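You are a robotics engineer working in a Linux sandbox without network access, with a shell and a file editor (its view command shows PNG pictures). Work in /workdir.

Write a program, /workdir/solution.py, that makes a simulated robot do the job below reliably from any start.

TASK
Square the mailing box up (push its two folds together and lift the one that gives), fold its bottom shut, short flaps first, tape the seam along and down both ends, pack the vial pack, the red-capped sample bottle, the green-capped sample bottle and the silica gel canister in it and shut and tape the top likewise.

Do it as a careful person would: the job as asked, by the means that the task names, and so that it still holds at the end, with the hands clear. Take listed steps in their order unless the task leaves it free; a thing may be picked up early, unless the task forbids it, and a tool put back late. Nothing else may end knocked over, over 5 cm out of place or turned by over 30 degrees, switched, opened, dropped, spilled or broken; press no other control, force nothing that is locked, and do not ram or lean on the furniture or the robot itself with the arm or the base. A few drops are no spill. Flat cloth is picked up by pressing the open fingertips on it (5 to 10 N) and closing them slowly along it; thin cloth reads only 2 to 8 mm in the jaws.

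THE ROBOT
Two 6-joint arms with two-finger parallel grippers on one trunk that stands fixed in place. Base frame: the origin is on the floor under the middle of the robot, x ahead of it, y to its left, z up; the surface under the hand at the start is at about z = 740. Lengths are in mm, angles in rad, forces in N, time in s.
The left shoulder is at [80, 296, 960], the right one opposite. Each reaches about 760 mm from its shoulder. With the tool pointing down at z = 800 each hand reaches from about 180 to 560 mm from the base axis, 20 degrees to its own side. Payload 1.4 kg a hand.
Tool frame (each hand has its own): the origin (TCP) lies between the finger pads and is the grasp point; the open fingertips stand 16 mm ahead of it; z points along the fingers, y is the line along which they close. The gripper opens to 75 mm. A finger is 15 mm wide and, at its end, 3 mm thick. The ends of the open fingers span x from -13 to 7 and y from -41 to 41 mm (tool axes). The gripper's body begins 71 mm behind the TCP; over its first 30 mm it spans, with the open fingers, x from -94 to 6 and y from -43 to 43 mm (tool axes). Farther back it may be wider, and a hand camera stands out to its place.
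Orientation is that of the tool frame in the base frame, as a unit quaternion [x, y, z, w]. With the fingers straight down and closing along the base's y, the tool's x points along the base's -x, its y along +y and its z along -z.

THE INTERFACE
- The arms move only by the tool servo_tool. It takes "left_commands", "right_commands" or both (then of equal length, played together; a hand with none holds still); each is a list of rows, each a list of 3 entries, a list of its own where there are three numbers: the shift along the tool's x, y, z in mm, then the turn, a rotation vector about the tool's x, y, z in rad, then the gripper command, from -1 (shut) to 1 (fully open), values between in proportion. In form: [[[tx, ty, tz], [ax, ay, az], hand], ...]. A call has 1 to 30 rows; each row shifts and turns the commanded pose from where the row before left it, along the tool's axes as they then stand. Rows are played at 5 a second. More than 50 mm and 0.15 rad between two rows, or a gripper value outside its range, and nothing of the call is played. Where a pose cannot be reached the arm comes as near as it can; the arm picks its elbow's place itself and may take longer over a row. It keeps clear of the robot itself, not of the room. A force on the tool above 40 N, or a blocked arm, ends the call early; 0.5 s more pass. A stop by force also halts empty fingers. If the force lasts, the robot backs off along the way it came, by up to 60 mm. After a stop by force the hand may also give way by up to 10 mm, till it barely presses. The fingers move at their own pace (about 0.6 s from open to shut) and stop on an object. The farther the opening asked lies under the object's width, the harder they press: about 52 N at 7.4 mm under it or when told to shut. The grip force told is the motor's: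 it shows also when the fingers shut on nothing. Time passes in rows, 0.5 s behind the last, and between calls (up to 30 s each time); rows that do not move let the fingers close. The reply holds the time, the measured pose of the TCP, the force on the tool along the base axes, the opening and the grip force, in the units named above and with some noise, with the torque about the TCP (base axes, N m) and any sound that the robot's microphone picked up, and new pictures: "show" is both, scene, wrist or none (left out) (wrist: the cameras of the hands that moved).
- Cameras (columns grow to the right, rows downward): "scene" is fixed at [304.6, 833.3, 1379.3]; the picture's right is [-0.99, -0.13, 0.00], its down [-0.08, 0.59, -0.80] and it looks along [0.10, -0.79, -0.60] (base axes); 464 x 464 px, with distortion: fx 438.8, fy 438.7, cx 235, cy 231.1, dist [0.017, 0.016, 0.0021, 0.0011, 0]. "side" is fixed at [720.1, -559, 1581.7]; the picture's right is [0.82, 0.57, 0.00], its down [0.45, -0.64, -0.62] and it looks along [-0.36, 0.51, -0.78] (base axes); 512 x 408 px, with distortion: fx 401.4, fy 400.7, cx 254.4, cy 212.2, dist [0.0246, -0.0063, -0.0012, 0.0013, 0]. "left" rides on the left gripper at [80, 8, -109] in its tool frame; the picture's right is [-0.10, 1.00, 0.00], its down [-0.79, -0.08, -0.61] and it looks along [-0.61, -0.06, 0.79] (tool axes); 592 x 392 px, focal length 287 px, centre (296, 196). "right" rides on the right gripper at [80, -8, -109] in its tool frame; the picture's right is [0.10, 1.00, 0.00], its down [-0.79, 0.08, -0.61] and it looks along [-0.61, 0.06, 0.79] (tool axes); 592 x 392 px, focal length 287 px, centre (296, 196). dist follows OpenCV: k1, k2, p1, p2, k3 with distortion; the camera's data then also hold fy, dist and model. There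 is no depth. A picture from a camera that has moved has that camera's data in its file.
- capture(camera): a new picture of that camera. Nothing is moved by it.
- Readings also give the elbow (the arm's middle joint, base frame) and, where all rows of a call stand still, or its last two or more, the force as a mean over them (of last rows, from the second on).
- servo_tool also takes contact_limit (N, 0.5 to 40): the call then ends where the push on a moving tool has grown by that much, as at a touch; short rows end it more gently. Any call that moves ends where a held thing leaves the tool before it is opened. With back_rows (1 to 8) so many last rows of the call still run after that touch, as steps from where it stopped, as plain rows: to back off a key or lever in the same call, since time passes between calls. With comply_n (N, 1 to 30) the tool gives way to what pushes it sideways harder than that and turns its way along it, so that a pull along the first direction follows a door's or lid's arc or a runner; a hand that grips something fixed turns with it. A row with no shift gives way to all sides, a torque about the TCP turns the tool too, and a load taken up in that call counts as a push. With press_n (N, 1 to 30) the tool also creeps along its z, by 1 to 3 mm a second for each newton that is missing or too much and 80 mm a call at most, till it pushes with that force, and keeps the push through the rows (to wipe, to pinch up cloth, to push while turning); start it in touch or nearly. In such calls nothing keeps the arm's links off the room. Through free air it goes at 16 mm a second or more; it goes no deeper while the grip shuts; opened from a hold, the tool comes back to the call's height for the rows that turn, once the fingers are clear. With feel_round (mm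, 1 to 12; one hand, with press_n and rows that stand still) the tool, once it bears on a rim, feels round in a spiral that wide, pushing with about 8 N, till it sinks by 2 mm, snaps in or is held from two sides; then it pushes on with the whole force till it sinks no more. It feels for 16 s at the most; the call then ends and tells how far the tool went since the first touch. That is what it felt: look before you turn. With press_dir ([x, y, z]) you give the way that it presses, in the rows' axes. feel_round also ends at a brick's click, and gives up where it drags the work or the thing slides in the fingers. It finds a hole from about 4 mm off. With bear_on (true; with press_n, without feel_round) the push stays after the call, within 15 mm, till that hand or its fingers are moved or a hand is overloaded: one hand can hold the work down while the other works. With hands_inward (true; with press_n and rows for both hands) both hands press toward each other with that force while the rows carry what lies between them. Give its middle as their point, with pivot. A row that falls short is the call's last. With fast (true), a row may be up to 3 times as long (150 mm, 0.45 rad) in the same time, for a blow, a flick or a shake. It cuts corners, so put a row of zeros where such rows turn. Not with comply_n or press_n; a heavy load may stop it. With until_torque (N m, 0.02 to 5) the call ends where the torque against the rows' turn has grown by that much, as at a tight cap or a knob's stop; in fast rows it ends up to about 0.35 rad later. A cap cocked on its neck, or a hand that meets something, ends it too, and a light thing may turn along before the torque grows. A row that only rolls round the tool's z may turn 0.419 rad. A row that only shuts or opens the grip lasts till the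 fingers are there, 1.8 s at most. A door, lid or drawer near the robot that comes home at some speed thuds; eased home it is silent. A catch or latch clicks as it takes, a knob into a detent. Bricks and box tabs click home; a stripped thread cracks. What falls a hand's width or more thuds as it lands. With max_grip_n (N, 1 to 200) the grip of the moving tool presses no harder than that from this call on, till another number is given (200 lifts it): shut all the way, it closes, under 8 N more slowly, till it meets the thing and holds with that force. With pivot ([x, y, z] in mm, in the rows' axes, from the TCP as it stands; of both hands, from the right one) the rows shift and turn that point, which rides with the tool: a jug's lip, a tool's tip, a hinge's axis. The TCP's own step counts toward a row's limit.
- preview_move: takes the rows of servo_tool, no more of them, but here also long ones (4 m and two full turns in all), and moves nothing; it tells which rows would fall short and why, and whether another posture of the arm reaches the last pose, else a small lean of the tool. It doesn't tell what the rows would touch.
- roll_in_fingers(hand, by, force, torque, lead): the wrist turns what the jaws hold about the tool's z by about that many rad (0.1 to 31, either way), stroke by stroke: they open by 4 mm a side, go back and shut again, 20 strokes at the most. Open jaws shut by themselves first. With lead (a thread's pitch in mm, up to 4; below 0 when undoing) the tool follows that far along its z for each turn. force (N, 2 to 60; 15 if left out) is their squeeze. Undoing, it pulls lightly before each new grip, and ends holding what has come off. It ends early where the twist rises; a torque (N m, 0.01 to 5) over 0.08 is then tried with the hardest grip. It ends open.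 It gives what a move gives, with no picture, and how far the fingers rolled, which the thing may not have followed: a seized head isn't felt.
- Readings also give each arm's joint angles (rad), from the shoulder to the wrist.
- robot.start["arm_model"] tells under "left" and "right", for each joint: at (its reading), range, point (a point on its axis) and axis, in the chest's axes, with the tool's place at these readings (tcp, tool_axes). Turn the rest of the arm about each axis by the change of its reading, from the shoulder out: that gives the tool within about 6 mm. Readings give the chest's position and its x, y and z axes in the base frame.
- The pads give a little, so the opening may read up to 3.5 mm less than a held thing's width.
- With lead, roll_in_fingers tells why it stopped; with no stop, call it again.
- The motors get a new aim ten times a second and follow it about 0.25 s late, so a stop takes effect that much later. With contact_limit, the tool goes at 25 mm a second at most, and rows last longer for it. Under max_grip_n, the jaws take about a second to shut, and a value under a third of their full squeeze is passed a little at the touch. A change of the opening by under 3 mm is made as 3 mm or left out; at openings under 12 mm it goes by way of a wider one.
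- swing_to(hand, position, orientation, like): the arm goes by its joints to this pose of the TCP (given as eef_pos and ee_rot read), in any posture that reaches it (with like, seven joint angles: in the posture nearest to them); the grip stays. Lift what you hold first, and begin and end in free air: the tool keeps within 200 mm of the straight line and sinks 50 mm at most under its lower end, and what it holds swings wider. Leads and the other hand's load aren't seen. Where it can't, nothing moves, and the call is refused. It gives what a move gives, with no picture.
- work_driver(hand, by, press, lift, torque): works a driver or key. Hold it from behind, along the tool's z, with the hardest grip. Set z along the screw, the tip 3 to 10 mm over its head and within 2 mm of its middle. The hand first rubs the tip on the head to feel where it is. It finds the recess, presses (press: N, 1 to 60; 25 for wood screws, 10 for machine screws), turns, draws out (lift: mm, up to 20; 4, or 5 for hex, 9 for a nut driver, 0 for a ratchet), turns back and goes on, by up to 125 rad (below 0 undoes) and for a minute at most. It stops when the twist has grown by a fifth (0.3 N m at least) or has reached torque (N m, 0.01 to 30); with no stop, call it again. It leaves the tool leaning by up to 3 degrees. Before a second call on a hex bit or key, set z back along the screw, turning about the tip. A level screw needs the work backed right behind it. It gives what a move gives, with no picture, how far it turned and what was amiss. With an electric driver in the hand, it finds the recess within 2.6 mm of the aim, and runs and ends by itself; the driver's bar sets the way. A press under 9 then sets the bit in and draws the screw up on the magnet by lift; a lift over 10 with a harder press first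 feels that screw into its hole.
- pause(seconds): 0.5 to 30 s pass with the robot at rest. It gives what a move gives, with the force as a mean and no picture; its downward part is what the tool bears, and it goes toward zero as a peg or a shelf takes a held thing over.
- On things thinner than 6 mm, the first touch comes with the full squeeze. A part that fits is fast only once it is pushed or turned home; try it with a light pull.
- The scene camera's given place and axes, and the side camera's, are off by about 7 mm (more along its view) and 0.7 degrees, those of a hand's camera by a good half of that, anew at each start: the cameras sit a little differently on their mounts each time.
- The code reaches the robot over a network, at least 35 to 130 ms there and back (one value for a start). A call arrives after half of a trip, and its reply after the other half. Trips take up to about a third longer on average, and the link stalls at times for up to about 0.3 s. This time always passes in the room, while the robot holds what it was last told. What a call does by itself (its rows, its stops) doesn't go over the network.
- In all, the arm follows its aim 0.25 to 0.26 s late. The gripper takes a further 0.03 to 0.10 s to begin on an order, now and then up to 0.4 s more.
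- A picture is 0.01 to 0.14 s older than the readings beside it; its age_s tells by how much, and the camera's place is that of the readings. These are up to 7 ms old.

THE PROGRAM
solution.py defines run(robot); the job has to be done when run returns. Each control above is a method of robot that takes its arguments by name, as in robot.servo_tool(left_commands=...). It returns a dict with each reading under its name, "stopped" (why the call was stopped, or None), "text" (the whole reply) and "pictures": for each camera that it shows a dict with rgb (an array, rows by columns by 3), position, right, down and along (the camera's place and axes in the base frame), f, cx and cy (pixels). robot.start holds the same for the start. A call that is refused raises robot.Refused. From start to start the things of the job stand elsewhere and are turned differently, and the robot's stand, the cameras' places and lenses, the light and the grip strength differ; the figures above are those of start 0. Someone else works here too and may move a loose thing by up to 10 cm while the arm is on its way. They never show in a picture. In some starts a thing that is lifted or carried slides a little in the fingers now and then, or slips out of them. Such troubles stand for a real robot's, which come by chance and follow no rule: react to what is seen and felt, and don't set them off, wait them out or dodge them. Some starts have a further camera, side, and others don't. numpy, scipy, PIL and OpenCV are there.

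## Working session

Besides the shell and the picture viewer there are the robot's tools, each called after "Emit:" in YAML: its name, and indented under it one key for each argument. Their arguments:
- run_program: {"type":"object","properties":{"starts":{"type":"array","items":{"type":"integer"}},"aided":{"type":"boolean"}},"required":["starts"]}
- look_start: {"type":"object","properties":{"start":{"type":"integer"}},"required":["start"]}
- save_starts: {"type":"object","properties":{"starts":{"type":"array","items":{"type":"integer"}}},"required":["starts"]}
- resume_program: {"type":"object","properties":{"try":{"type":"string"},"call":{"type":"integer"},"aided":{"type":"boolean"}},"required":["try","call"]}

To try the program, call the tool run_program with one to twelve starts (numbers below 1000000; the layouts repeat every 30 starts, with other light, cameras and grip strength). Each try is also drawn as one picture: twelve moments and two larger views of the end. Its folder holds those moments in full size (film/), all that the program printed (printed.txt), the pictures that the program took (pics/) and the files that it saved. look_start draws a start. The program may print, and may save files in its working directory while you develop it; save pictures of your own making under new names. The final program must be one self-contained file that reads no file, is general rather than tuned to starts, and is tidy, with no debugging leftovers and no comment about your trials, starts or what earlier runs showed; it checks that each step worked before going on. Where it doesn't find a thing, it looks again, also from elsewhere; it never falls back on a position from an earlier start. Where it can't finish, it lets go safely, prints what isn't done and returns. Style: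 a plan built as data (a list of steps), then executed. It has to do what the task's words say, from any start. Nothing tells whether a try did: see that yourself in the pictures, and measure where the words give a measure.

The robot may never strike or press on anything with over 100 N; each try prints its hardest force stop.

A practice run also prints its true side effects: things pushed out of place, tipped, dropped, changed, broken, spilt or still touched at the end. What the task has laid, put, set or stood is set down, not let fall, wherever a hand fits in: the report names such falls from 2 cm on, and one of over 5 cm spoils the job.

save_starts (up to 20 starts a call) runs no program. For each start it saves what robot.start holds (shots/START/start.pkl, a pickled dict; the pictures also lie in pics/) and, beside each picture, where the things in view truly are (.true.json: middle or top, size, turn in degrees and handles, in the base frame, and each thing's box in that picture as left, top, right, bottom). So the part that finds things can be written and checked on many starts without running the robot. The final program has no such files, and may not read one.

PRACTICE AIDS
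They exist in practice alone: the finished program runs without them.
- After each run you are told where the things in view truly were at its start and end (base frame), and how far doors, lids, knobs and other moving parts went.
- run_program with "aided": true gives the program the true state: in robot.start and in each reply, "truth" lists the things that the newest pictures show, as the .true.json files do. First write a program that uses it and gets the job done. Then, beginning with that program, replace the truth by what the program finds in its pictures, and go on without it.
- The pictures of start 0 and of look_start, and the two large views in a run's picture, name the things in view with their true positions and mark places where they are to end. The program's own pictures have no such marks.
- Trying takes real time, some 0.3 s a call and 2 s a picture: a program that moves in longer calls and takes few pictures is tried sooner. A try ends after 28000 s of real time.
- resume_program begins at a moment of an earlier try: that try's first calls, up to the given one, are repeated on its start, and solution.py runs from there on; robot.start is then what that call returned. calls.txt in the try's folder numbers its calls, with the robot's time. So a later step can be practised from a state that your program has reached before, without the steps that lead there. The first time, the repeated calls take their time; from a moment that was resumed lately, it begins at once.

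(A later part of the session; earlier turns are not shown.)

```bash
cd /workdir; cat src/f_job.py; cat src/k_pack.py src/z_plan.py src/dev.py
```

```text
# ---------------------------------------------------------------- the job's state, and looking

VIEWPOINTS = [(270, 220, 1000, 90), (510, 220, 1000, 120), (450, 160, 1060, -90), (270, 400, 1060, -90), (270, 160, 1000, -60)]
TIP = vec(0, 0, 16)


class Job:
    """What is known so far.

    `shapes` are other states that the box may be in during the present step; `astray` tells where things left the fingers.
    """

    def __init__(self, robot):
        self.rig = Rig(robot)
        self.box = self.table = self.gun_home = self.gun_in_hand = None
        self.things, self.loads, self.astray = {}, {}, {}
        self.shapes, self.attempt = [], 0
        self.trim, self.lane = np.zeros(4), 0.0

    def others(self, kind):
        """The places of all other things."""
        return {name: place for name, place in self.things.items() if name != kind.name}


def mirrored(hand, x, y, z):
    """A place given for the left hand, or its mirror image for the right."""
    return vec(x, y * SIDE[hand], z)


def nearest_hands(place):
    return sorted(HANDS, key=lambda hand: -place[1, 3] * SIDE[hand])


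def overlook(job, *hands):
    """Takes the hands up and back to where their cameras see the box."""
    target = vec(430, 0, TABLE) if job.box is None else level(job.box.middle, job.box.corners()[..., 2].mean())
    job.rig.travel(**{hand: gazing(hand, mirrored(hand, 200, 290, 1170), target)._replace(grip=OPEN) for hand in hands})


def sure(fit, loose):
    limits = np.r_[2.2, 2.2, 4, 2, 2, 0.9, 3, np.full(8, np.inf)]
    return fit.share > max(0.66, 0.84 - 0.04 * len(fit.counts)) and fit.counts[:, 0].sum() > 60 and (fit.doubt < np.maximum(limits, 0.05 * loose)).all()


def search(job, views, loose):
    """Fits the box as it is expected; failing that, in the other shapes that it may have and in places round about."""
    eyes = job.rig.eyes
    fit = eyes.fit(views, job.box, loose)
    if fit.share < 0.8:
        starts = [job.box.changed(np.r_[far * heading(way), 0, 0, 20 * (-1) ** (way // 45) * (far < 60), np.zeros(9)])
                  for far in (45, 95) for way in range(0, 360, 45)]
        rough = max((eyes.fit(views, start, loose * 1.5, (30, 20, 12, 6)) for start in [*job.shapes, *starts]), key=lambda f: f.share)
        fit = max(fit, eyes.fit(views, rough.box, loose, (10, 6, 4, 3)), key=lambda f: f.share)
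    return fit


def look(job, loose, free=HANDS):
    """Finds the box again, with one camera after another until that is sure; the free hands may move for it."""
    rig, views = job.rig, []
    for moved in ((), free):
        if moved:
            overlook(job, *moved)
        worth = {}
        for name in moved or (*HANDS, *rig.fixed):
            outlook = rig.outlook(name)
            worth[name] = len(outlook.rim(job.box.corners())[0]) * (norm(outlook.frame[:3, 3] - job.box.middle) > 230)
        for name in sorted((name for name in worth if worth[name] > 30), key=worth.get, reverse=True):
            views.append(rig.view(name))
            fit = search(job, views, loose)
            if sure(fit, loose):
                job.box = fit.box
                return views
    raise Trouble("the box is not where it should be")


def inspect(job, loose):
    """Finds the box again. Returns pictures of it from both hands, and any others that this took."""
    views = look(job, loose)
    return views + [job.rig.view(hand) for hand in HANDS if hand not in [view.name for view in views]]


def survey(job):
    """Finds the flat box, and learns the arms' and cameras' errors from pictures of it. Then finds the other things."""
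    rig = job.rig
    overlook(job, *HANDS)
    views = [rig.view(name) for name in (*rig.fixed, *HANDS)]
    box = rig.eyes.fit(views, spot_flat_box(views), looseness(25, 6), (40, 24, 16, 10, 6, 4)).box
    box = right_way_round(views, box)
    target = np.clip(flat_place(box)[0], vec(380, -90, 0), vec(500, 90, TABLE))
    for x, y, z, roll in VIEWPOINTS:
        rig.travel(**{hand: gazing(hand, mirrored(hand, x, y, z), target, roll * SIDE[hand]) for hand in HANDS})
        rig.pause(0.5)
        views += [rig.view(hand) for hand in HANDS]
    rig.travel(**{hand: gazing(hand, mirrored(hand, 260, 400, 1130), mirrored(hand, 420, 440, TABLE)) for hand in HANDS})
    rig.pause(0.5)
    views += [rig.view(hand) for hand in HANDS]
    fit = rig.eyes.fit(views, box, looseness(25, 6), (40, 24, 16, 10, 6, 4, 3, 3))
    if fit.share < 0.8 or (fit.counts[:, 0] < 0.5 * fit.counts[:, 1] - 10).any():
        raise Trouble("the pictures of the flat box do not agree")
    rig.eyes.learn(fit)
    job.box, job.table, job.things = fit.box, bare_table(views), {}
    for kind in (*ITEMS, GUN):
        job.things[kind.name] = find(job, kind, views)


def vacant(job, kind, near=None, radius=140):
    """The cells of the table on which the thing may be."""
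    cells = hull(job.table)
    for place in job.others(kind).values():
        cells &= Chart.distance(place[:3, 3]) > 35
    return cells if near is None else cells & (Chart.distance(near) < radius)


def sweep(job, near):
    """Yields pictures of one part of the table after another."""
    for hand in sorted(HANDS, key=lambda hand: 0 if near is None else -near[1] * SIDE[hand]):
        for x, y in ((400, 330), (540, 150), (300, 130), (520, 480)):
            job.rig.travel(**{hand: gazing(hand, mirrored(hand, 170 + 0.3 * x, 130 + 0.6 * y, 1170), mirrored(hand, x, y, TABLE))})
            yield job.rig.view(hand)


def find(job, kind, views, near=None):
    """Where a thing stands: by these views, or else by new ones from other places."""
    place, more = spot(kind, views, vacant(job, kind, near))[1], sweep(job, near)
    while place is None:
        view = next(more, None)
        if view is None:
            raise Trouble(f"the {kind.name} is not in sight")
        place = spot(kind, [view], vacant(job, kind))[1]
    return place


def examine(job, forms, near):
    """Looks from three sides for a thing that has fallen. Returns the form that fits best, and its place."""
    rig, more = job.rig, sweep(job, near)
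    while True:
        hand, views = nearest_hands(pose(near))[0], []
        out = level(near - rig.arms[hand].base)
        for side in (-1, 0, 1):
            eye = level(rig.arms[hand].base, 1120) + turn(Z, azimuth(out) + 24 * side) @ X * np.clip(norm(out) - 130 + 60 * abs(side), 190, 420)
            rig.travel(**{hand: gazing(hand, eye, level(near, TABLE))._replace(grip=OPEN)})
            views.append(rig.view(hand))
        form, place = best_form(forms, views, vacant(job, forms[0], near, 240))
        if place is not None:
            return form, place
        while place is None:
            view = next(more, None)
            if view is None:
                raise Trouble(f"the {form.name} is not in sight")
            place = best_form(forms, [view], vacant(job, forms[0]))[1]
        near = place[:3, 3]


# ---------------------------------------------------------------- packing

FLOOR = TABLE + 7
Berth = namedtuple("Berth", "along across roll pitch", defaults=(0, 0))
Berth.__doc__ = "A place of the tool in the box. Roll leans the fingers toward the far wall, pitch toward the other hand's end."
BERTHS = {VIALS.name: (Berth(0, -22, 14), Berth(0, -46, 14)),
          RED.name: (Berth(19, 18), Berth(20, -10)),
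          GREEN.name: (Berth(-12, 37), Berth(18, 35)),
          CANISTER.name: (Berth(-37, 16, 0, 15), Berth(-18, 13, 0, 8))}


def in_box(job, hand, berth, height):
    """The tool pointing down into the box and closing across it. The canister's berth lies where its hand has room."""
    frame, mirror = lid(job.box), np.sign(job.things[CANISTER.name][1, 3])
    rotation = frame[:3, :3] @ turn(X, -berth.roll) @ axes(-Z, SIDE[hand] * X) @ turn(Y, -berth.pitch)
    return pose(level(carry(frame, vec(mirror * berth.along, berth.across, 0)), FLOOR + height), rotation)


def look_inside(job, hand, forms):
    """Looks into the box for a thing, from one place after another. Returns its form, and its place or None."""
    for across in (0, -30, 30):
        job.rig.travel(**{hand: above(job, hand, in_box(job, hand, Berth(0, across), 0), 215, OPEN)})
        form, place = best_form(forms, [job.rig.view(hand)], vacant(job, forms[0], job.box.middle, 130), FLOOR - 2)
        if place is not None and beyond_walls(job.box, place[:3, 3]) < 0:
            tell(f"inside {across} {form.height} {carry(inverse(lid(job.box)), place[:3, 3])[:2]}")
            return form, place
    return forms[0], None


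def lower_in(job, hand, kind):
    """Brings the thing down where there is room, moves it over to its berth and stands it there."""
    rig, height = job.rig, pick(job, hand, kind)
    entry, berth = (in_box(job, hand, b, height * cos(b.roll + b.pitch) + kind.width / 2 * sin(b.roll + b.pitch))
                    for b in BERTHS[kind.name])
    rig.move(**{hand: above(job, hand, rig.tool(hand), FLOOR + height + 213 - rig.point(hand)[2])})
    rig.travel(pace=30, **{hand: above(job, hand, entry, 215)})
    check_hold(job, hand, kind)
    rig.move(pace=15, **{hand: [above(job, hand, entry, up) for up in (170, 130, 95)]})
    rig.settle(**{hand: above(job, hand, entry, 75)})
    rig.move(pace=10, **{hand: [above(job, hand, entry, up) for up in (40, 12)]})
    rig.move(pace=6, **{hand: Goal(shifted(berth, 10 * Z))})
    rig.settle(**{hand: Goal(shifted(berth, 7 * Z))})
    rig.move_on(hand, shifted(berth, 7 * Z), shifted(berth, -2 * Z), 5)
    release(job, hand, 14)
    rig.move(pace=12, **{hand: Goal(shifted(berth, (106 - height) * Z))})
    rig.move(pace=15, **{hand: [above(job, hand, in_box(job, hand, Berth(0, 0), 0), up) for up in (140, 180, 215)]})


def pack(job, kind):
    """Stands the thing near the middle of the box, where the short flaps will pass it."""
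    if grasp_pose(job, nearest_hands(job.things[kind.name])[0], kind, job.things[kind.name])[1] < LEAST_ROOM:
        set_aside(job, kind)
    hand = nearest_hands(job.things[kind.name])[0]
    lower_in(job, hand, kind)
    place = look_inside(job, hand, [kind])[1]
    if place is None:
        job.astray[kind.name] = job.box.middle
        raise Trouble(f"the {kind.name} is not to be seen in the box")
    job.things[kind.name] = place
    overlook(job, hand)
    look(job, looseness(15, 6, 3, upper=[5] * 4))
    itell(job, kind)


# ---------------------------------------------------------------- the plan

Step = namedtuple("Step", "name act arguments tries", defaults=((), 4))


def shutting(end):
    return [Step(f"{end}: fold the short flaps", fold_short_flaps),
            Step(f"{end}: fold the far long flap", fold_long_flap, (FAR, *CREASING_PLACE)),
            Step(f"{end}: fold the near long flap", fold_long_flap, (NEAR, *TAPING_PLACES[end])),
            Step(f"{end}: tape the seam", tape_seam, tries=3)]


PLAN = [
    Step("find the box and the things", survey),
    *[Step(f"make room: {kind.name}", make_room, (kind,), 7) for kind in ITEMS],
    Step("slide the flat box into reach", place_flat_box),
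    Step("lay the tape gun ready", lay_gun_ready),
    Step("square the box up", square_up),
    Step("stand it bottom up", stand_up, (BOTTOM_PLACE,)),
    *shutting("bottom"),
    Step("tip it onto its side", tip_over),
    Step("stand it on its bottom", stand_up, (PACKING_PLACE,)),
    *[Step(f"pack the {kind.name}", pack, (kind,), 7) for kind in ITEMS],
    *shutting("top"),
    Step("put the tape gun back", put_gun_back),
]


def let_go(job):
    """Takes the hands clear, the right one first as the left may be steadying the box, and puts back what they still hold."""
    rig = job.rig
    rig.pause(1)
    for hand in HANDS[::-1]:
        if hand in job.loads and rig.width(hand) < 8:
            job.astray[job.loads.pop(hand)[0].name] = rig.point(hand)
        tool = rig.tool(hand)
        with suppress(Trouble):
            if hand not in job.loads:
                rig.move(hold=2, **{hand: Goal(tool, opening(rig.width(hand) + 20))})
                tool = tool @ pose(-45 * Z)
            rise = max(0, 1040 - tool[2, 3])
            rig.move(pace=15, **{hand: [above(job, hand, tool, part * rise) for part in (0, 0.33, 0.67, 1)]})
    for hand, (kind, tool) in list(job.loads.items()):
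        job.astray[kind.name] = tool[:3, 3]
        if kind is GUN:
            rig.travel(pace=25, right=bearing_gun(job, HALFWAY @ job.gun_in_hand))
            lay_gun(job, job.things[GUN.name])
        else:
            rig.travel(pace=30, **{hand: above(job, hand, tool, 220)})
            set_down(job, hand, kind, tool)
    rig.held = rig.held[:0]
    overlook(job, *HANDS)


def perform(job, step):
    """Tries a step till it has worked. Before each new try the hands let go and the box is looked for afresh."""
    job.shapes = [job.box] if job.box else []
    for job.attempt in range(step.tries):
        try:
            if job.attempt:
                let_go(job)
                if job.box:
                    look(job, looseness(30, 12, 8, upper=(12, 0, 12, 0)))
                for kind in (*ITEMS, GUN):
                    if kind.name in job.astray:
                        retrieve(job, kind)
            step.act(job, *step.arguments)
            return True
        except Trouble as trouble:
            print(f"{step.name}: {trouble}")
    return False


def execute(job, steps):
    for number, step in enumerate(steps):
        if not perform(job, step):
            with suppress(Trouble):
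                let_go(job)
            print("Not done:", "; ".join(step.name for step in steps[number:]))
            return
    print("The box is packed, shut and taped.")


def run(robot):
    execute(Job(robot), PLAN)


# ================= DEV =================
import pickle, base64, time, traceback
np.set_printoptions(precision=1,suppress=True,linewidth=220)
LOG=[]; SNAP=[]; TR={}; VIEWS=[]; BASE=0; RESUME=None; ONLY=None; UPTO=None; FITS=[]
def _pack(o):
    if isinstance(o,Spy): return {'__spy':1}
    if isinstance(o,tuple) and hasattr(o,'_fields'): return {'__nt':type(o).__name__,'v':[_pack(x) for x in o]}
    if isinstance(o,set): return set(o)
    if isinstance(o,Kind): return {'__k':o.name}
    if isinstance(o,dict) and 'rgb' in o: return dict(o,rgb=None,__shape=o['rgb'].shape)
    if isinstance(o,dict): return {k:_pack(v) for k,v in o.items() if k not in(('pictures','truth','arm_model') if 'text' in o else ())}
    if isinstance(o,(list,tuple)): return type(o)(_pack(x) for x in o)
    if hasattr(o,'__dict__') and type(o).__name__ in globals(): return {'__c':type(o).__name__,'v':_pack(o.__dict__)}
    return o
def _unpack(o,spy):
    if isinstance(o,dict):
        if '__spy' in o: return spy
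        if '__k' in o: return [k for k in (*ITEMS,GUN) if k.name==o['__k']][0]
        if '__shape' in o: return dict(o,rgb=np.zeros(o['__shape'],np.uint8))
        if '__nt' in o: return globals()[o['__nt']](*[_unpack(x,spy) for x in o['v']])
        if '__c' in o:
            x=object.__new__(globals()[o['__c']]); x.__dict__.update(_unpack(o['v'],spy)); return x
        return {k:_unpack(v,spy) for k,v in o.items()}
    if isinstance(o,(list,tuple)): return type(o)(_unpack(x,spy) for x in o)
    return o
class Spy:
    def __init__(s,r): s._r=r; s.start=r.start; s.Refused=r.Refused; s._take('start',r.start)
    def _take(s,n,r):
        LOG.append((n,{k:v for k,v in r.items() if k not in('pictures','arm_model')},JOB and dict(JOB.rig.aim)))
        for t in r.get('truth') or []: TR[t['name'].replace('mailing box ','')]=dict(t,at=len(LOG))
        if r.get('stopped'): print('  !stop',BASE+len(LOG)-1,r['stopped'][:150])
    def __getattr__(s,n):
        def f(**k):
            try: r=getattr(s._r,n)(**k)
            except s.Refused: LOG.append((n,{},None)); raise
            s._take(n,r); return r
        return f
JOB=None
_view=Rig.view
def _v(self,name):
    v=_view(self,name); v.no=BASE+len(LOG)-1; VIEWS.append((v.no,name,v.reading,self.reply.get(name+'_width'),v.balls,self.eyes.errors.copy())); return v
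Rig.view=_v
_fit=Eyes.fit
def _f(self,views,box,loose,*a,**k):
    r=_fit(self,views,box,loose,*a,**k); FITS.append(([getattr(v,'no',0) for v in views],_pack(box),loose,_pack(r.box),r.share,r.counts)); return r
Eyes.fit=_f
def sh(n): return ''.join(w[0] for w in n.split())
def truebox():
    """true frame origin and long axis from the newest truth"""
    m=TR.get('mailing box'); k=max((TR[n] for n in('back wall','left wall','right wall') if n in TR),key=lambda t:t['at'],default=None)
    if not m or not k: return None
    fl=max((TR[n] for n in('front bottom flap','front top flap','back bottom flap','back top flap') if n in TR),key=lambda t:t['at'])
    z=-vec(*k['axis']) if 0 else vec(*k['axis']); x=heading(m['yaw']) if abs(fl['axis'][2])<.05 else vec(*fl['axis']); return vec(*m['centre']),x,z
def T(tag='',cams=None):
    if JOB is None: return
    for c in (JOB.rig.fixed if cams is None else cams): JOB.rig.view(c)
    tell(tag)
def tell(tag=''):
    b=JOB.box; o=''; t=truebox() if TR else None
    if b is not None:
        o=f"box {b.frame[:3,3].round()} az{azimuth(b.frame[:3,0]):.0f} sh{b.shear:.0f} fl{b.flaps[1].round()}"
        if t:
            w=b.corners()[:4].mean(1)[[0,2]]; e=min((t[0]-x for x in w),key=norm); o+=f" err{e.round()} {wrap(azimuth(t[1])-azimuth(b.frame[:3,0]),180):.1f}"
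    print(f"[{BASE+len(LOG)-1} t{JOB.rig.reply['time_s']:.0f}] {tag}",o,' '.join(f"{sh(n)}={t['now']:.0f}" for n,t in TR.items() if 'now' in t and abs(t['now'])>3 and n not in('right wall','back wall')))
def truelid():
    t=truebox(); b=JOB.box
    if not t: return lid(b)
    x=level(t[1]); x=unit(x)*np.sign(x@b.frame[:3,0]); n=cross(Z,x); c=t[0]-86.75*n*np.sign((t[0]-b.middle)@n)
    ws=[vec(*TR[k]['centre']) for k in('left wall','right wall') if k in TR and TR[k]['at']==TR['mailing box']['at']]
    if ws: c=c+x*np.mean([(w-c)@x-121.75*np.sign((w-c)@x) for w in ws])
    return pose(c+50.5*Z,axes(Z,x))
def gtrue(job):
    from scipy.optimize import least_squares
    t=TR['blue tape gun']; c=vec(*t['centre']); v=vec(*t['handles'][0])-c; G0=gun_pose(job)[:3,:3]
    def res(w):
        G=turn(w)@G0; hz=np.hypot(*G[:2,0])
        return np.r_[(G@vec(-94,-16.8,0)-v)/.5,(np.degrees(np.arccos(G[2,2]))-t['tilt'])/.4,wrap(azimuth(G[:,0])-t['yaw'])*hz/.4,w/3]
    G=turn(least_squares(res,np.zeros(3)+.01).x)@G0; return pose(c+G@vec(35,7.5,-29),G)
GT=[0]
def gtell(job,cmd,roller):
    h=''.join(l[7] for e in LOG[GT[0]:] for l in e[1].get('text','').split('\n') if l.startswith('heard')); GT[0]=len(LOG); o=''
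    if 'blue tape gun' in TR:
        g=inverse(truelid())@gtrue(job); o=f"{carry(g,ROLLER).round()} l{np.degrees(np.arctan2(-g[0,0],-g[2,0])):.0f} sk{g[0,2]*57:.0f} ti{g[2,2]*57:.0f}"
    if VERB: print(' ',*[f'{c:.0f}' for c in cmd],roller.round(),o,h)
VERB=True
def itell(job,kind):
    if TR: f=inverse(truelid()); print('   ',[(k.name[0],carry(f,vec(*TR[k.name]['centre'])).round(),TR[k.name].get('tilt')) for k in ITEMS[:ITEMS.index(kind)+1] if k.name in TR])
def run(robot):
    global JOB
    spy=Spy(robot); first=0; t0=time.time()
    if RESUME: name,st,tr=pickle.loads(base64.b64decode(RESUME)); JOB=_unpack(st,spy); TR.update({k:dict(v,at=0) for k,v in tr.items()}); first=[s.name for s in PLAN].index(name) if name else 0; JOB.rig.eyes.arms=JOB.rig.arms; JOB.__dict__.update({k:v for k,v in dict(packed=set(),loads={},shapes=[],astray={}).items() if k not in JOB.__dict__})
    else: JOB=Job(spy)
    steps=PLAN[first:]
    if UPTO: steps=steps[:[UPTO in s.name for s in steps].index(True)+1]
    def wrapstep(s):
        def act(job,*a):
            SNAP.append((BASE+len(LOG)-1,s.name,_pack(job),dict(TR)))
            r=s.act(job,*a); tell(s.name[:22]); return r
        return s._replace(act=act)
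    try:
        if ONLY: globals()[ONLY](JOB)
        else: execute(JOB,[wrapstep(s) for s in steps])
        SNAP.append((BASE+len(LOG)-1,PLAN[first+len(steps)].name if first+len(steps)<len(PLAN) and not ONLY else None,_pack(JOB),dict(TR)))
    except Exception: print(traceback.format_exc()[-900:])
    finally: pickle.dump(dict(log=LOG,snap=SNAP,views=VIEWS,fits=FITS,base=BASE),open('log.pkl','wb')); print('real',round(time.time()-t0),'s',len(VIEWS),'pics')
_out=[]
import builtins
def print(*a,**k):
    l=' '.join(map(str,a)); open('dev.txt','a').write(l+'\n')
    if not l.startswith((' ','[')) or l.startswith('  !'): builtins.print(l[:260])
```

```bash
cd /workdir; cat src/g_arrange.py
```

```text
# ---------------------------------------------------------------- picking up and setting down

FLAT_PLACE, FLAT_ANGLE = vec(425, -80, TABLE), -90
GUN_REST = pose(vec(480, -420, TABLE), turn(Z, 70))
GUN_BALLS = np.vstack([beads(vec(-180, -24, 29), vec(100, -50, 29), 25, 10), beads(10 * Z, 10 * Z, 62, 1)])
LEAST_ROOM = -7
SHELF = vec(160, 440, 840)
Lean = namedtuple("Lean", "pitch roll")
Lean.__doc__ = "Pitch leans the fingers along their faces; roll leans them sideways, so that a flat-sided thing tilts with them."
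UPRIGHT = Lean(0, 0)
GENTLE, HARD = {"max_grip_n": 18}, {"max_grip_n": 200}


def obstacles(job, kind):
    """Balls that cover the other things."""
    shapes = {VIALS.name: beads(vec(-20, 0, 16), vec(20, 0, 16), 28, 3), CANISTER.name: beads(20 * Z, 20 * Z, 28, 1), GUN.name: GUN_BALLS}
    placed = [(place, shapes.get(name, beads(20 * Z, 52 * Z, 20, 2))) for name, place in job.others(kind).items()]
    return np.vstack([np.c_[carry(place, balls[:, :3]), balls[:, 3]] for place, balls in placed])


def beyond_walls(box, points):
    """How far the points lie outside the upright box's walls; below zero inside them."""
    beyond = np.abs(carry(inverse(box.frame), points)[..., :2]) - vec(LONG, SHORT) / 2
    return np.minimum(beyond.max(-1), 0) + np.linalg.norm(np.maximum(beyond, 0), axis=-1)


def clearance(a, b):
    return (np.linalg.norm(a[:, None, :3] - b[None, :, :3], axis=2) - a[:, None, 3] - b[None, :, 3]).min()


def roominess(job, hand, kind):
    """A measure of the hand's room in a pose: to its joints' ends, the robot, the table, the box and the other things."""
    rig, others, rim = job.rig, obstacles(job, kind), job.box.corners()[..., 2].max()

    def room(tool):
        balls = rig.arms[hand].balls(tool, kind.width + 24)
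        column = np.hypot(*(balls[-34:, :2] - rig.arms[hand].base[:2]).T) - balls[-34:, 3] - 85
        bulky = balls[balls[:, 3] > 20]
        shelf = np.linalg.norm(np.maximum(np.abs(bulky[:, :3]) - SHELF, 0), axis=1) - bulky[:, 3]
        walls = np.hypot(beyond_walls(job.box, balls[:, :3]), np.maximum(balls[:, 2] - rim, 0)) - balls[:, 3]
        return min(3 * rig.slack(hand, Goal(tool), 11), clearance(balls, others) + 4, column.min(), shelf.min(),
                   walls.min() + 4 if upright(job.box) else np.inf, (bulky[:, 2] - bulky[:, 3]).min() - TABLE, 25)

    return room


def grasp_pose(job, hand, kind, place, lean=UPRIGHT):
    """The pose in which the hand holds the thing at that place with most room, and how much room that is."""
    point, room = place[:3, 3] + kind.held_at * Z, roominess(job, hand, kind)
    outward = azimuth(point - job.rig.arms[hand].base)
    angles = azimuth(place[:3, 0]) + vec(0, 180) if kind.period else outward + np.arange(-100, 101, 10)
    tools = [pose(point, turn(Z, angle) @ turn(Y, -lean.pitch) @ turn(X, lean.roll) @ DOWN) for angle in angles]
    return max(((tool, room(tool) - abs(wrap(azimuth(-tool[:3, 0]) - outward)) / 50) for tool in tools), key=lambda found: found[1])


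def above(job, hand, tool, height, grip=None):
    return Goal(job.rig.within_reach(hand, shifted(tool, height * Z)), grip)


def check_hold(job, hand, kind):
    if abs(job.rig.width(hand) - kind.width) > 9:
        job.astray[kind.name] = job.rig.point(hand)
        raise Trouble(f"the fingers do not hold the {kind.name}")


def release(job, hand, room):
    job.rig.set_grip(hand, opening(job.rig.width(hand) + room))
    job.loads.pop(hand, None)


def hover(job, hand, kind, grasp):
    """Brings the open fingers to just above the thing, watching it on the way down. Returns the pose for the grasp."""
    rig, grip = job.rig, opening(kind.width + 30)
    for _ in range(5):
        place = job.things[kind.name]
        hold = inverse(place) @ grasp(place)
        rig.travel(**{hand: above(job, hand, place @ hold, 215 if upright(job.box) and kind is not GUN else 170, OPEN)})
        for height in (130,) if kind is GUN else (75, 36):
            rig.settle(6, **{hand: above(job, hand, place @ hold, height, OPEN if height > 50 else grip)})
            expected, (fit, place) = place, refine(kind, [rig.view(hand)], place, np.arange(-15, 16, 5))
            tell(f"look {height} {fit:.2f} {gap_between(expected, place)[[0, 1, 5]]}")
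            if fit < 0.45 or norm(place[:3, 3] - expected[:3, 3]) > 17:
                break
        else:
            job.things[kind.name] = place
            rig.settle(**{hand: above(job, hand, place @ hold, 36, grip)})
            return place @ hold
        rig.move(**{hand: above(job, hand, expected @ hold, 130, OPEN)})
        job.things[kind.name] = find(job, kind, [rig.view(hand)], expected[:3, 3])
    raise Trouble(f"the {kind.name} does not stay where it was seen")


def take(job, hand, kind, grasp, squeeze):
    """Shuts the fingers on the thing. `grasp` tells the tool's pose for the thing's place."""
    rig, tool = job.rig, hover(job, hand, kind, grasp)
    rig.move_on(hand, above(job, hand, tool, 36).tool, tool, 10)
    rig.set_grip(hand, SHUT, **squeeze)
    check_hold(job, hand, kind)
    job.loads[hand] = (kind, tool)
    return tool


def lift(job, hand, tool):
    """Raises what the hand holds, and clear of the box if it was inside."""
    inside = upright(job.box) and beyond_walls(job.box, tool[:3, 3]) < 0
    job.rig.move(pace=15, **{hand: [above(job, hand, tool, up) for up in ((30, 110, 170, 215) if inside else (30, 110))]})


def pick(job, hand, kind, lean=UPRIGHT):
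    """Lifts the thing. Returns how far above its foot it is held."""
    def grasp(place):
        tool, room = grasp_pose(job, hand, kind, place, lean)
        if room < LEAST_ROOM:
            raise Trouble(f"there is no room to take the {kind.name}")
        return tool

    tool = take(job, hand, kind, grasp, GENTLE)
    height = job.rig.point(hand)[2] - job.things[kind.name][2, 3]
    lift(job, hand, tool)
    return height


def set_down(job, hand, kind, tool):
    rig = job.rig
    rig.travel(pace=30, **{hand: above(job, hand, tool, max(115, rig.point(hand)[2] - tool[2, 3]))})
    rig.move(pace=20, **{hand: above(job, hand, tool, 110)})
    rig.move(pace=15, **{hand: Goal(shifted(tool, 15 * Z))})
    rig.settle(**{hand: Goal(shifted(tool, -1 * Z))})
    release(job, hand, 22)
    rig.move(pace=20, **{hand: [above(job, hand, tool, 40), above(job, hand, tool, 150)]})


def best_lean(job, hand, kind, place):
    """The least lean with which the hand has room to take the thing there, or None."""
    leans = [Lean(pitch, roll) for pitch in range(0, 49, 12) for roll in (range(-30, 31, 10) if kind.period else [0])]
    rooms = {lean: grasp_pose(job, hand, kind, place, lean)[1] for lean in leans}
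    lean = max(leans, key=lambda lean: min(rooms[lean], 2) - lean.pitch / 30 - abs(lean.roll) / 15)
    return lean if rooms[lean] > LEAST_ROOM + 2 else None


# ---------------------------------------------------------------- making room

def flat_outline(centre, angle, margin):
    """The chart's cells that the flat box covers there."""
    return (np.abs((Chart.XY - centre[:2]) @ turn(Z, angle)[:2, :2]) < vec(205, 137) + margin).all(-1)


def next_flat_place(centre, angle):
    """Where the next push takes the flat box: it comes away from the back of the table before it turns far."""
    shift, swing = FLAT_PLACE - centre, wrap(FLAT_ANGLE - angle)
    if abs(swing) > 35 and shift[0] < -30:
        swing = 0
    return centre + shift * min(1, 130 / (norm(shift) + 1e-6)), angle + np.clip(swing, -36, 36)


def work_area(job):
    """The cells that the box, the hands and the gun will sweep, widened by a thing's size."""
    x, y = np.moveaxis(Chart.XY, 2, 0)
    area = (y < np.where((x > 310) & (x < 560), 320, 275)) & ((y > -350) | (x > 365))
    centre, angle = flat_place(job.box)
    for _ in range(8 if job.box.shear < 45 else 0):
        after, turned = next_flat_place(centre, angle)
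        for part in (0, 0.33, 0.67):
            area |= flat_outline(centre + (after - centre) * part, angle + (turned - angle) * part, 50)
        centre, angle = after, turned
    return area


def parking_place(job, hand, kind, lean):
    """A place on bare table, outside the work area, where the hand can set the thing down and take it again."""
    edge = cv2.distanceTransform(job.table.astype(np.uint8), cv2.DIST_L2, 3) * Chart.CELL
    apart = np.min([Chart.distance(ball) - ball[3] for ball in obstacles(job, kind)], 0)
    out = Chart.distance(job.rig.arms[hand].base)
    score = np.minimum(edge, 55) * 2 + np.minimum(apart, 95) - np.abs(out - 340) / 8 - Chart.distance(job.things[kind.name][:3, 3]) / 20
    score[work_area(job) | (edge < (50 if kind.period else 27)) | (apart < 45) | (out < 205) | (out > 470)] = -np.inf
    score[Chart.XY[..., 1] * SIDE[hand] < 0] = -np.inf
    while score.max() > -np.inf:
        point = level(Chart.XY[np.unravel_index(score.argmax(), score.shape)], TABLE)
        place = pose(point, turn(Z, azimuth(point - job.rig.arms[hand].base)))
        if min(grasp_pose(job, hand, kind, place, angle)[1] for angle in (UPRIGHT, lean)) > 1:
            return place
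        score[Chart.distance(point) < 18] = -np.inf
    return None


def park(job, kind):
    """Sets a thing aside, where it can be taken upright later. Returns whether there was a way to."""
    place = job.things[kind.name]
    for hand in nearest_hands(place):
        lean = best_lean(job, hand, kind, place)
        target = lean and parking_place(job, hand, kind, lean._replace(roll=0))
        if target is not None:
            height = pick(job, hand, kind, lean)
            tool = grasp_pose(job, hand, kind, target, lean._replace(roll=0))[0]
            set_down(job, hand, kind, shifted(tool, (height - kind.held_at) * Z))
            job.things[kind.name] = target
            return True
    return False


def set_aside(job, kind):
    """Parks a thing, and before it as many of its neighbours as stand in the hand's way."""
    neighbours = [other for other in ITEMS if other is not kind and job.things[other.name][2, 3] == TABLE]
    neighbours.sort(key=lambda other: norm(job.things[other.name][:3, 3] - job.things[kind.name][:3, 3]))
    while not park(job, kind):
        if not neighbours:
            raise Trouble(f"there is no way to set the {kind.name} aside")
        park(job, neighbours.pop(0))


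def make_room(job, kind):
    place = job.things[kind.name]
    in_the_way = work_area(job)[Chart.distance(place[:3, 3]) < (30 if kind.period else 5)].any()
    if in_the_way or grasp_pose(job, nearest_hands(place)[0], kind, place)[1] < 0:
        set_aside(job, kind)


# ---------------------------------------------------------------- things that have fallen

BOTTLE_FOOT = pose(vec(-64, 0, 19), axes(X, -Z))


def ways_to_hold(job, hand, kind, place):
    """Holds on a fallen bottle's body, in its own axes, that lean toward its foot or its cap; with the room that each has."""
    room = roominess(job, hand, kind)
    holds = [pose(vec(-34, 0, kind.held_at), turn(Y, lean) @ turn(Z, way) @ DOWN) for lean in range(-45, 66, 5) for way in (0, 180)]
    return [(hold, room(place @ hold)) for hold in holds if room(place @ hold) > LEAST_ROOM + 2]


def way_up(job, hand, kind, place, targets):
    """The roomiest way to stand a fallen bottle on one of the targets: (room, hold, the bottle's new frame), or None."""
    room, ways = roominess(job, hand, kind), []
    for hold, first in ways_to_hold(job, hand, kind, place):
        frames = [pose(target[:3, 3], turn(Z, angle)) @ inverse(BOTTLE_FOOT) for target in targets for angle in range(0, 360, 15)]
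        ways += [(min(first, room(frame @ hold)), hold, frame) for frame in frames if hold[0, 2] < -0.3]
    return max((way for way in ways if way[0] > LEAST_ROOM + 2), key=lambda way: way[0], default=None)


def way_round(job, hand, kind, place, target):
    """Like way_up, but to lay the bottle on the target, crosswise to the arm, from where it can be stood up."""
    room = roominess(job, hand, kind)
    frames = [target @ pose(NONE, turn(Z, angle)) @ pose(34 * X) for angle in (-110, -90, -70, 70, 90, 110)]
    ways = [(min(first, room(frame @ hold)), hold, frame) for hold, first in ways_to_hold(job, hand, kind, place) for frame in frames]
    return max((way for way in ways if way[0] > LEAST_ROOM + 2), key=lambda way: way[0], default=None)


def raise_bottle(job, kind):
    """Stands a fallen bottle up, or lays it so that this can be done. Returns where it is then."""
    place = job.things[kind.name]
    for hand in nearest_hands(place):
        target = parking_place(job, hand, replace(kind, held_at=40), UPRIGHT)
        way = target is not None and (way_up(job, hand, kind, place, [target]) or way_round(job, hand, kind, place, target))
        if way:
            _, hold, frame = way
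            tell(f"way {way[0]:.0f} {hold[:3, 2].round(2)} {frame[:3, 3]} {frame[2, 0]:.0f}")
            tool = take(job, hand, kind, lambda place: place @ hold, GENTLE)
            lift(job, hand, tool)
            set_down(job, hand, kind, frame @ hold)
            return frame[:3, 3]
    raise Trouble(f"there is no way to stand the {kind.name} up")


def retrieve(job, kind):
    """Finds a thing that has left the fingers, on the table or in the open box, and stands it up if it has fallen over."""
    forms = (kind, FALLEN[kind.name]) if kind.name in FALLEN else (kind,)
    for _ in range(4):
        near, place = job.astray[kind.name], None
        if kind is not GUN and upright(job.box) and beyond_walls(job.box, near) < 60:
            form, place = look_inside(job, nearest_hands(pose(near))[0], forms)
        if place is None:
            form, place = examine(job, forms, near)
        if job.box.shear < 45 and flat_outline(*flat_place(job.box), 0)[Chart.distance(place[:3, 3]) < 5].any():
            place = shifted(place, 3 * CARD * Z)
        job.things[kind.name] = place
        tell(f"examined {form.height} {place[:3, 3]}")
        if form is kind:
            del job.astray[kind.name]
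            return
        job.astray[kind.name] = raise_bottle(job, form)
    raise Trouble(f"the {kind.name} will not stand")


# ---------------------------------------------------------------- sliding the box

def prodding(job, hand, point, press=0.0, drag=NONE):
    """Shut fingertips at the point, leaning outward as far as the arm needs."""
    out = level(point - job.rig.arms[hand].base)
    lean = np.interp(norm(out), (350, 480, 620), (10, 22, 48))
    return touching(point, axes(unit(out) * sin(lean) - Z * cos(lean), -out), TIP, SHUT, drag - press * Z)


def slide(job, centre, after, swing, offsets, press):
    """Pushes the box over the table with a fingertip of each hand on its top."""
    rig = job.rig

    def points(part):
        return {hand: centre + (after - centre) * part + turn(Z, swing * part) @ offsets[hand] for hand in HANDS}

    def goals(part, force, up=0, pull=0.0, extra=None):
        ahead = points(part + 0.01)
        return {hand: prodding(job, hand, point + up * Z + (extra[hand] if extra else 0), force, pull * unit(ahead[hand] - point + 1e-9))
                for hand, point in points(part).items()}

    def path(*stages):
        return {hand: [stage[hand] for stage in stages] for hand in HANDS}

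    rig.travel(**goals(0, 0, 60))
    rig.move(pace=10, hold=1, **path(goals(0, 0, 6), goals(0, press)))
    starts = {hand: rig.point(hand, TIP) - point for hand, point in points(0).items()}
    rig.move(pace=9, hold=1, **path(*[goals(part, press, pull=0.35 * press) for part in np.linspace(0, 1, 5)]))
    extra = {hand: NONE for hand in HANDS}
    for _ in range(3):
        lags = {hand: level(point + starts[hand] - rig.point(hand, TIP)) for hand, point in points(1).items()}
        if max(map(norm, lags.values())) < 3:
            break
        extra = {hand: extra[hand] + np.clip(lags[hand], -15, 15) for hand in HANDS}
        rig.move(pace=6, hold=1, **goals(1, press, pull=0.35 * press, extra=extra))
    rig.move(pace=12, **path(goals(1, press), goals(1, 0), goals(1, 0, 50)))


def place_flat_box(job):
    for _ in range(7):
        overlook(job, *HANDS)
        look(job, looseness(30, 10))
        centre, angle = flat_place(job.box)
        if norm(centre - FLAT_PLACE) < 16 and abs(wrap(angle - FLAT_ANGLE)) < 5:
            return
        after, turned = next_flat_place(centre, angle)
        nearer = np.clip(vec(400, 0, TABLE) - centre, -35, 35)
        offsets = {hand: nearer + 10 * Z + turn(Z, (angle - turned) / 2) @ mirrored(hand, 0, 85, 0) for hand in HANDS}
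        slide(job, centre, after, turned - angle, offsets, 6)
        job.box = flat_box(after, turned)
    raise Trouble("the flat box will not slide into place")
```

```bash
cd /workdir; cat src/h_box.py src/i_flaps.py
```

```text
# ---------------------------------------------------------------- squaring the box and standing it up

SQUARE_ENOUGH, FOLDING_ANGLE = 78, 109
BOTTOM_PLACE, PACKING_PLACE, TIPPING_PLACE = vec(420, -15, TABLE), vec(410, -10, TABLE), vec(480, 0, TABLE)


def square_up(job):
    """The left hand stops one fold. The right pushes the other toward it and lifts it, well past square, as card springs back."""
    if job.box.shear > SQUARE_ENOUGH:
        return
    flat = job.box.shear < 8
    if flat and job.attempt:
        place_flat_box(job)
    rig, (centre, angle) = job.rig, flat_place(job.box)
    along, slant, most = heading(angle), (40, 48, 34)[job.attempt % 3], 27 + 3 * min(job.attempt, 1)
    job.shapes += [replace(job.box, shear=shear) for shear in (2.2, 30.0, 60.0, 88.0)]

    def leaning(lean):
        return axes(along * sin(lean) - Z * cos(lean), cross(along, Z))

    def stop(force, off=0, up=0):
        return touching(centre - (208 + off) * along + up * Z, leaning(slant), TIP, SHUT, force * along - min(9, force) * Z)

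    def span():
        return norm(rig.point("right", TIP - 37.5 * Y) - rig.point("left", TIP))

    def push(force, off=0, up=0):
        return touching(centre + (202 + off) * along + up * Z, leaning(-12), TIP - 37.5 * Y, OPEN, -force * along + np.sign(up - 1) * Z * (force > 0))

    def cradle(shear, press=0, lift=0, up=0):
        """One finger on the upper wall and one behind the fold press it toward the short wall's foot and swing it on."""
        wall = along * cos(shear) + Z * sin(shear)
        point = centre - (38 - max(0, shear - 85) / 3) * along + (2 * CARD + up) * Z + SHORT * wall
        return touching(point, leaning(-12), TIP + 37.5 * Y, OPEN, lift * (Z * cos(shear) - along * sin(shear)) - press * wall)

    def raise_fold(*stages):
        goals = [cradle(shear, press, 3.5) for shear, press in stages]
        rig.move(pace=10, left=[stop(-goal.force @ along) for goal in goals], right=goals)

    def demand(condition, trouble):
        if not condition:
            rig.move(pace=10, left=[stop(7), stop(0, 20), stop(0, 20, 90)], right=[push(7), push(0, 20), push(0, 20, 90)])
            raise Trouble(trouble)

    if flat:
        rig.travel(left=stop(0, 15, 130), right=push(0, 25, 130))
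        rig.move(left=stop(0, 15, 40), right=push(0, 25, 40))
        rig.move(pace=8, hold=1, left=stop(0, 15, -8), right=push(0, 25, -4))
        rig.move(pace=8, hold=1, right=push(5, -15))
        tell(f"stop {rig.point('left', TIP) - centre} {rig.point('right', TIP) - centre}")
        centre, at_first = centre + along * ((rig.point("left", TIP) - centre) @ along + 203), span()
        for force in (10, 19, most):
            rig.move(pace=12, left=stop(force), right=push(force))
            demand(span() > at_first - 20, "a finger has slipped over its fold")
        rig.move(pace=6, hold=3, left=stop(most), right=push(most, -1, 28))
        raise_fold((20, 20), (30, 14), (45, 10))
        tell(f"span {span()-at_first:.0f}")
        demand(span() < at_first - 14, "the fold did not give")
    else:
        rig.travel(left=stop(0, 15, 130), right=cradle(job.box.shear, up=70))
        rig.move(pace=10, hold=1, left=stop(0, 15, -8), right=[cradle(job.box.shear, up=20), cradle(job.box.shear)])
        centre = centre - 18 * along
    raise_fold(*[(shear, 8) for shear in range(30, 106, 15) if shear > (45 if flat else job.box.shear)])
    rig.move(pace=10, left=stop(0), right=cradle(105, 8, 2))
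    rig.move(pace=15, left=[stop(0, 30, 25), stop(0, 65, 130), stop(0, 90, 230)])
    overlook(job, "left")
    rig.move(pace=10, right=[cradle(shear, 4, 4) for shear in (115, 125, 135, 142)])
    rig.pause(5)
    tell("over")
    rig.move(pace=10, right=[cradle(shear) for shear in range(135, 89, -15)] + [cradle(88, up=45)])
    overlook(job, "right")
    job.box = replace(job.box, shear=88.0)
    look(job, looseness(25, 8, 15))
    if job.box.shear <= SQUARE_ENOUGH:
        raise Trouble("the box has not come up square")


def pinch_card(job):
    job.rig.set_grip("left", SHUT, **HARD)
    if not 1 < job.rig.width("left") < 8:
        raise Trouble("the fingers missed the flap")


def stand_up(job, place):
    """Pinches the upper flap at the near end and tips the box up onto its far end."""
    if upright(job.box):
        return
    rig, box = job.rig, job.box
    standing = upright_box(place, FOLDING_ANGLE, np.array([box.flaps[0], np.zeros(4)]))
    job.shapes.append(standing)
    half = WALL_HEIGHTS[0] / 2 + (FLAP if box.flaps[0, 0] < 45 else 3)
    start, first = level(box.middle, TABLE), azimuth(-box.frame[:3, 2])
    pinch = axes(heading(-32), heading(58))

    def at(tip, pitch, up=0, back=0, grip=None):
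        frame = turn(Z, first + wrap(FOLDING_ANGLE - 90 - first) * tip / 90) @ turn(Y, tip)
        middle = start + (place - start) * tip / 90 + (half * sin(tip) + 87 * cos(tip) + up) * Z
        return touching(middle + frame @ vec(-111, 20, 85), frame @ turn(Y, pitch) @ pinch, back * Z, grip)

    rig.travel(left=at(0, 22, 80, 55, 0.0))
    rig.move(left=at(0, 22, 0, 55))
    rig.move(pace=10, hold=1, left=at(0, 22, 5))
    pinch_card(job)
    rig.move(pace=15, swing=6, left=[at(tip, max(5, 22 - tip / 2), 15) for tip in range(15, 91, 15)])
    rig.move(pace=6, hold=1, left=at(90, 2.5, -3))
    rig.set_grip("left", 0.0)
    rig.move(pace=15, left=at(90, 0, 20, 70))
    overlook(job, *HANDS)
    job.box = standing
    look(job, looseness(25, 10, 5, upper=[8] * 4))
    if not upright(job.box):
        raise Trouble("the box has not come upright")


def lid(box):
    """The frame on the upright box's top: x along the seam toward the left hand, y toward the robot."""
    return pose(box.middle + WALL_HEIGHTS[0] / 2 * Z, box.frame[:3, :3])


def on_box(job, point, rotation, tip, grip=None, force=NONE):
    """Like touching, but in the axes of the box's top."""
    frame = lid(job.box)
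    return touching(carry(frame, point), frame[:3, :3] @ rotation, tip, grip, frame[:3, :3] @ force)


def face_robot(job):
    """Slides the taped box to where both hands reach its end walls."""
    for _ in range(5):
        frame = lid(job.box)
        centre, angle = frame[:3, 3] + 2 * Z, azimuth(frame[:3, 0])
        if norm(level(centre - TIPPING_PLACE)) < 22 and abs(angle - 90) < 7:
            return
        after = level(TIPPING_PLACE, centre[2])
        slide(job, centre, after, 90 - angle, {hand: 85 * SIDE[hand] * frame[:3, 0] + 15 * frame[:3, 1] for hand in HANDS}, 5)
        overlook(job, *HANDS)
        job.box = upright_box(after, 90, job.box.flaps)
        look(job, looseness(25, 10))
    raise Trouble("the box will not slide into place")


def tip_over(job):
    """Lifts the box between two fingertips, off its middle, so that it swings onto its side with the open end nearest."""
    if not upright(job.box):
        return
    face_robot(job)
    rig, frame = job.rig, lid(job.box)
    start, first = carry(frame, vec(0, 60, -50)), azimuth(frame[:3, 0])
    top, end, back = level(start, 990) + 20 * X, level(start, 884) + 35 * X, heading(first + 90)
    lying = Box(pose(level(end, TABLE + CARD + SHORT / 2), axes(back, cross(Z, back))), 90.0, job.box.flaps[::-1])
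    job.shapes += [job.box, lying]

    def both(*stages):
        return {hand: [at(hand, *stage) for stage in stages] for hand in HANDS}

    def at(hand, point, roll, force=0, gap=0):
        inward, way = -SIDE[hand] * heading(first), heading(first - 90) * cos(50) - Z * sin(50)
        rotation = axes(way * cos(78) + inward * sin(78), -way) @ turn(Z, SIDE[hand] * (128 - roll))
        return touching(point - (124.5 + gap) * inward, rotation, TIP, SHUT, force * inward + 0.6 * Z * (force > 0))

    rig.travel(**{hand: at(hand, start + 110 * Z, 0, 0, 40) for hand in HANDS})
    rig.move(pace=20, **both((start, 0, 0, 30)))
    rig.settle(**{hand: at(hand, start, 0, 0, 10) for hand in HANDS})
    rig.move(pace=8, hold=1, **both((start, 0, 11)))
    rig.move(pace=8, swing=4.5, hold=3, **both((top, 75, 11)))
    tell("top")
    rig.move(pace=8, swing=4.5, hold=1, **both((end, 90, 11)))
    rig.move(pace=10, **both((end, 90, 0, 30), (end + 110 * Z, 90, 0, 40)))
    overlook(job, *HANDS)
    job.box = lying
    look(job, looseness(25, 10, 5))
    if upright(job.box):
        raise Trouble("the box has not tipped over")


# ---------------------------------------------------------------- folding the flaps

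CREASING_PLACE = (vec(437, -152, TABLE), 114)
TAPING_PLACES = {"bottom": (vec(430, -105, TABLE), 130), "top": (vec(420, -140, TABLE), 122)}
FAR, NEAR = 0, 2
CREASE = 152


def with_flaps(box, angles):
    """The box with some of its upper flaps at new angles."""
    flaps = box.flaps.copy()
    flaps[1, list(angles)] = list(angles.values())
    return replace(box, flaps=flaps)


def stands_up(views, box, side):
    """Whether the pictures show card, outside the box's outline, where that upper flap would be if it were not folded."""
    outlines = [cv2.dilate(view.silhouette(box.corners())[0], np.ones((7, 7))).astype(np.float32) for view in views]

    def evidence(angle):
        corners, total = with_flaps(box, {side: angle}).corners()[8 + side], 0
        points = np.linspace(np.linspace(corners[0], corners[1], 8), np.linspace(corners[4], corners[5], 8), 14).reshape(-1, 3)
        for view, outline in zip(views, outlines):
            pixels = view.project(points)
            total += ((2 * view.sample(view.tan, pixels) - 1) * view.sees(points) * (1 - view.sample(outline, pixels))).sum()
        return total

    return max(map(evidence, (0, 15, 30, 45))) > 12


def fold_short_flaps(job):
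    """Both hands fold a short flap each, keeping pace so that the box stays put, and crease it far down into the box."""
    rig = job.rig
    if norm(level(job.box.middle - BOTTOM_PLACE)) > 40 or abs(azimuth(job.box.frame[:3, 0]) - FOLDING_ANGLE) > 9:
        carry_box(job, FAR, BOTTOM_PLACE, FOLDING_ANGLE)
        let_flap_go(job, FAR, job.box.flaps[1, FAR])

    def way(hand, angle):
        return Z * cos(angle) - SIDE[hand] * X * sin(angle)

    def at(hand, angle, force=0.0, gap=0.0, out=0.0):
        inward, face = -SIDE[hand] * X, way(hand, angle - 90)
        lean, radius = np.interp(angle, (0, 45, 90, 135, 170), (12, 24, 38, 28, 4)), np.interp(angle, (70, 135), (67, 60))
        twist = np.interp(angle, (0, 45, 90, 135), (10, 5, -10, -5)) * (hand == "right")
        gap += 2 + (FLAP - radius) * np.tan(np.radians(max(0, 43 - lean - angle)))
        return on_box(job, -LONG / 2 * inward - 4 * Z + (radius + out) * way(hand, angle) + gap * face,
                      turn(face, twist) @ axes(inward * sin(lean) - Z * cos(lean), -inward),
                      vec(np.interp(angle + lean, (80, 100), (-13, 7)), 0, 16), 0.2, -force * face)

    def folded(hand):
        return min(range(-10, 171, 2), key=lambda angle: norm(at(hand, angle).tool[:3, 3] - rig.point(hand)))

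    def slipped(hand, angle):
        """How far the fingertip has slid toward the flap's hinge."""
        return (at(hand, angle).tool[:3, 3] - rig.point(hand)) @ job.box.frame[:3, :3] @ way(hand, angle)

    rig.travel(**{hand: at(hand, 0, 0, 35, 25) for hand in HANDS})
    rig.move(pace=12, **{hand: at(hand, 0, 0, 12) for hand in HANDS})
    aim, angles, forces, outs = 0, dict.fromkeys(HANDS, 0), dict.fromkeys(HANDS, 2.0), dict.fromkeys(HANDS, 0.0)
    for _ in range(26):
        rig.move(pace=8, hold=1, **{hand: at(hand, aim, forces[hand], out=outs[hand]) for hand in HANDS})
        for hand in HANDS:
            angles[hand] = folded(hand)
            forces[hand] = np.clip(forces[hand] + 0.18 * (aim - angles[hand]), 1, 14)
            outs[hand] = np.clip(outs[hand] + 0.6 * slipped(hand, angles[hand]), -8, 16)
        if min(angles.values()) > 84 or max(slipped(hand, angles[hand]) for hand in HANDS) > 32:
            break
        aim = min(angles.values()) + 13
    tell(f"n{_} {angles}")
    if min(angles.values()) > 84:
        rig.move(pace=10, hold=2, **{hand: [at(hand, angle, 4) for angle in np.linspace(105, CREASE, 5)] for hand in HANDS})
        rig.pause(10)
        angles = {hand: folded(hand) for hand in HANDS}
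    tell(f"reached {angles}")
    rig.move(pace=12, **{hand: [at(hand, angle, 0, 3) for angle in np.linspace(angles[hand], min(75, angles[hand]), 6)]
                         + [at(hand, min(50, angles[hand] - 20), 0, 10, 30)] for hand in HANDS})
    overlook(job, *HANDS)
    job.box = with_flaps(job.box, {1: 92, 3: 92})
    views = inspect(job, looseness(20, 8, 5, upper=(8, 0, 8, 0)))
    if min(angles.values()) < CREASE - 12 or any(stands_up(views, job.box, side) for side in (1, 3)):
        raise Trouble("a short flap did not go all the way down")


def flap_pinch(job, side, angle, back=0.0, press=0.0, up=0.0, grip=None):
    """The left hand's hold on the end of a long flap that stands at that angle."""
    inward = Y if side == FAR else -Y
    roll, lead = (turn(cross(Z, inward), a) for a in (angle, angle + 5 * (press > 0)))
    point = -SHORT / 2 * inward + roll @ vec(109, 0, 52) + up * Z
    return on_box(job, point, lead @ axes(-X * cos(19) - Z * sin(19), -Z), back * Z, grip, -press * Z)


def pinch_long_flap(job, side):
    rig, angle = job.rig, job.box.flaps[1, side]
    rig.travel(left=flap_pinch(job, side, angle, 65, up=45, grip=0.0))
    rig.move(left=flap_pinch(job, side, angle, 55))
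    rig.settle(left=flap_pinch(job, side, angle))
    pinch_card(job)


def let_flap_go(job, side, angle):
    job.rig.set_grip("left", -0.4)
    job.rig.move(pace=12, left=[flap_pinch(job, side, angle, 60), flap_pinch(job, side, angle, 65, up=60)])
    overlook(job, "left")
    job.box = with_flaps(job.box, {side: angle})
    look(job, looseness(15, 6, 5, upper=(12, 0, 12, 0)))


def carry_box(job, side, place, angle):
    """Pinches a long flap and carries the box by it to a new place, just clear of the table. The hand keeps its hold."""
    pinch_long_flap(job, side)
    start, first, path = job.box.middle, azimuth(job.box.frame[:3, 0]), []
    for part, up in ((0, 4), (0.25, 4), (0.5, 4), (0.75, 4), (1, 4), (1, 0)):
        job.box = upright_box(start + (place - start) * part, first + (angle - first) * part, job.box.flaps)
        path.append(flap_pinch(job, side, job.box.flaps[1, side], up=up))
    job.rig.move(pace=12, swing=3.5, hold=2, left=path)
    look(job, looseness(15, 8, 5, upper=(6, 0, 6, 0)), ("right",))


def fold_long_flap(job, side, place, angle):
    """Takes the box to where the hand has room, rolls a long flap down over the short ones and creases it. It springs back half way."""
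    rig = job.rig
    carry_box(job, side, place, angle)
    first = job.box.flaps[1, side]
    job.shapes += [with_flaps(job.box, {side: a}) for a in (first, 23, 46)]
    rig.move(pace=8, swing=4.5, hold=1, left=[flap_pinch(job, side, a, press=np.interp(a, (55, 78), (7, 5.5)))
                                              for a in np.linspace(first, 78, 6)])
    rig.pause(10)
    tell("rolled")
    rig.move(pace=10, hold=1, left=[flap_pinch(job, side, 60, press=3), flap_pinch(job, side, 46, press=1)])
    let_flap_go(job, side, 46)
    if job.box.flaps[1, side] < 33:
        raise Trouble("a long flap has not folded")
```

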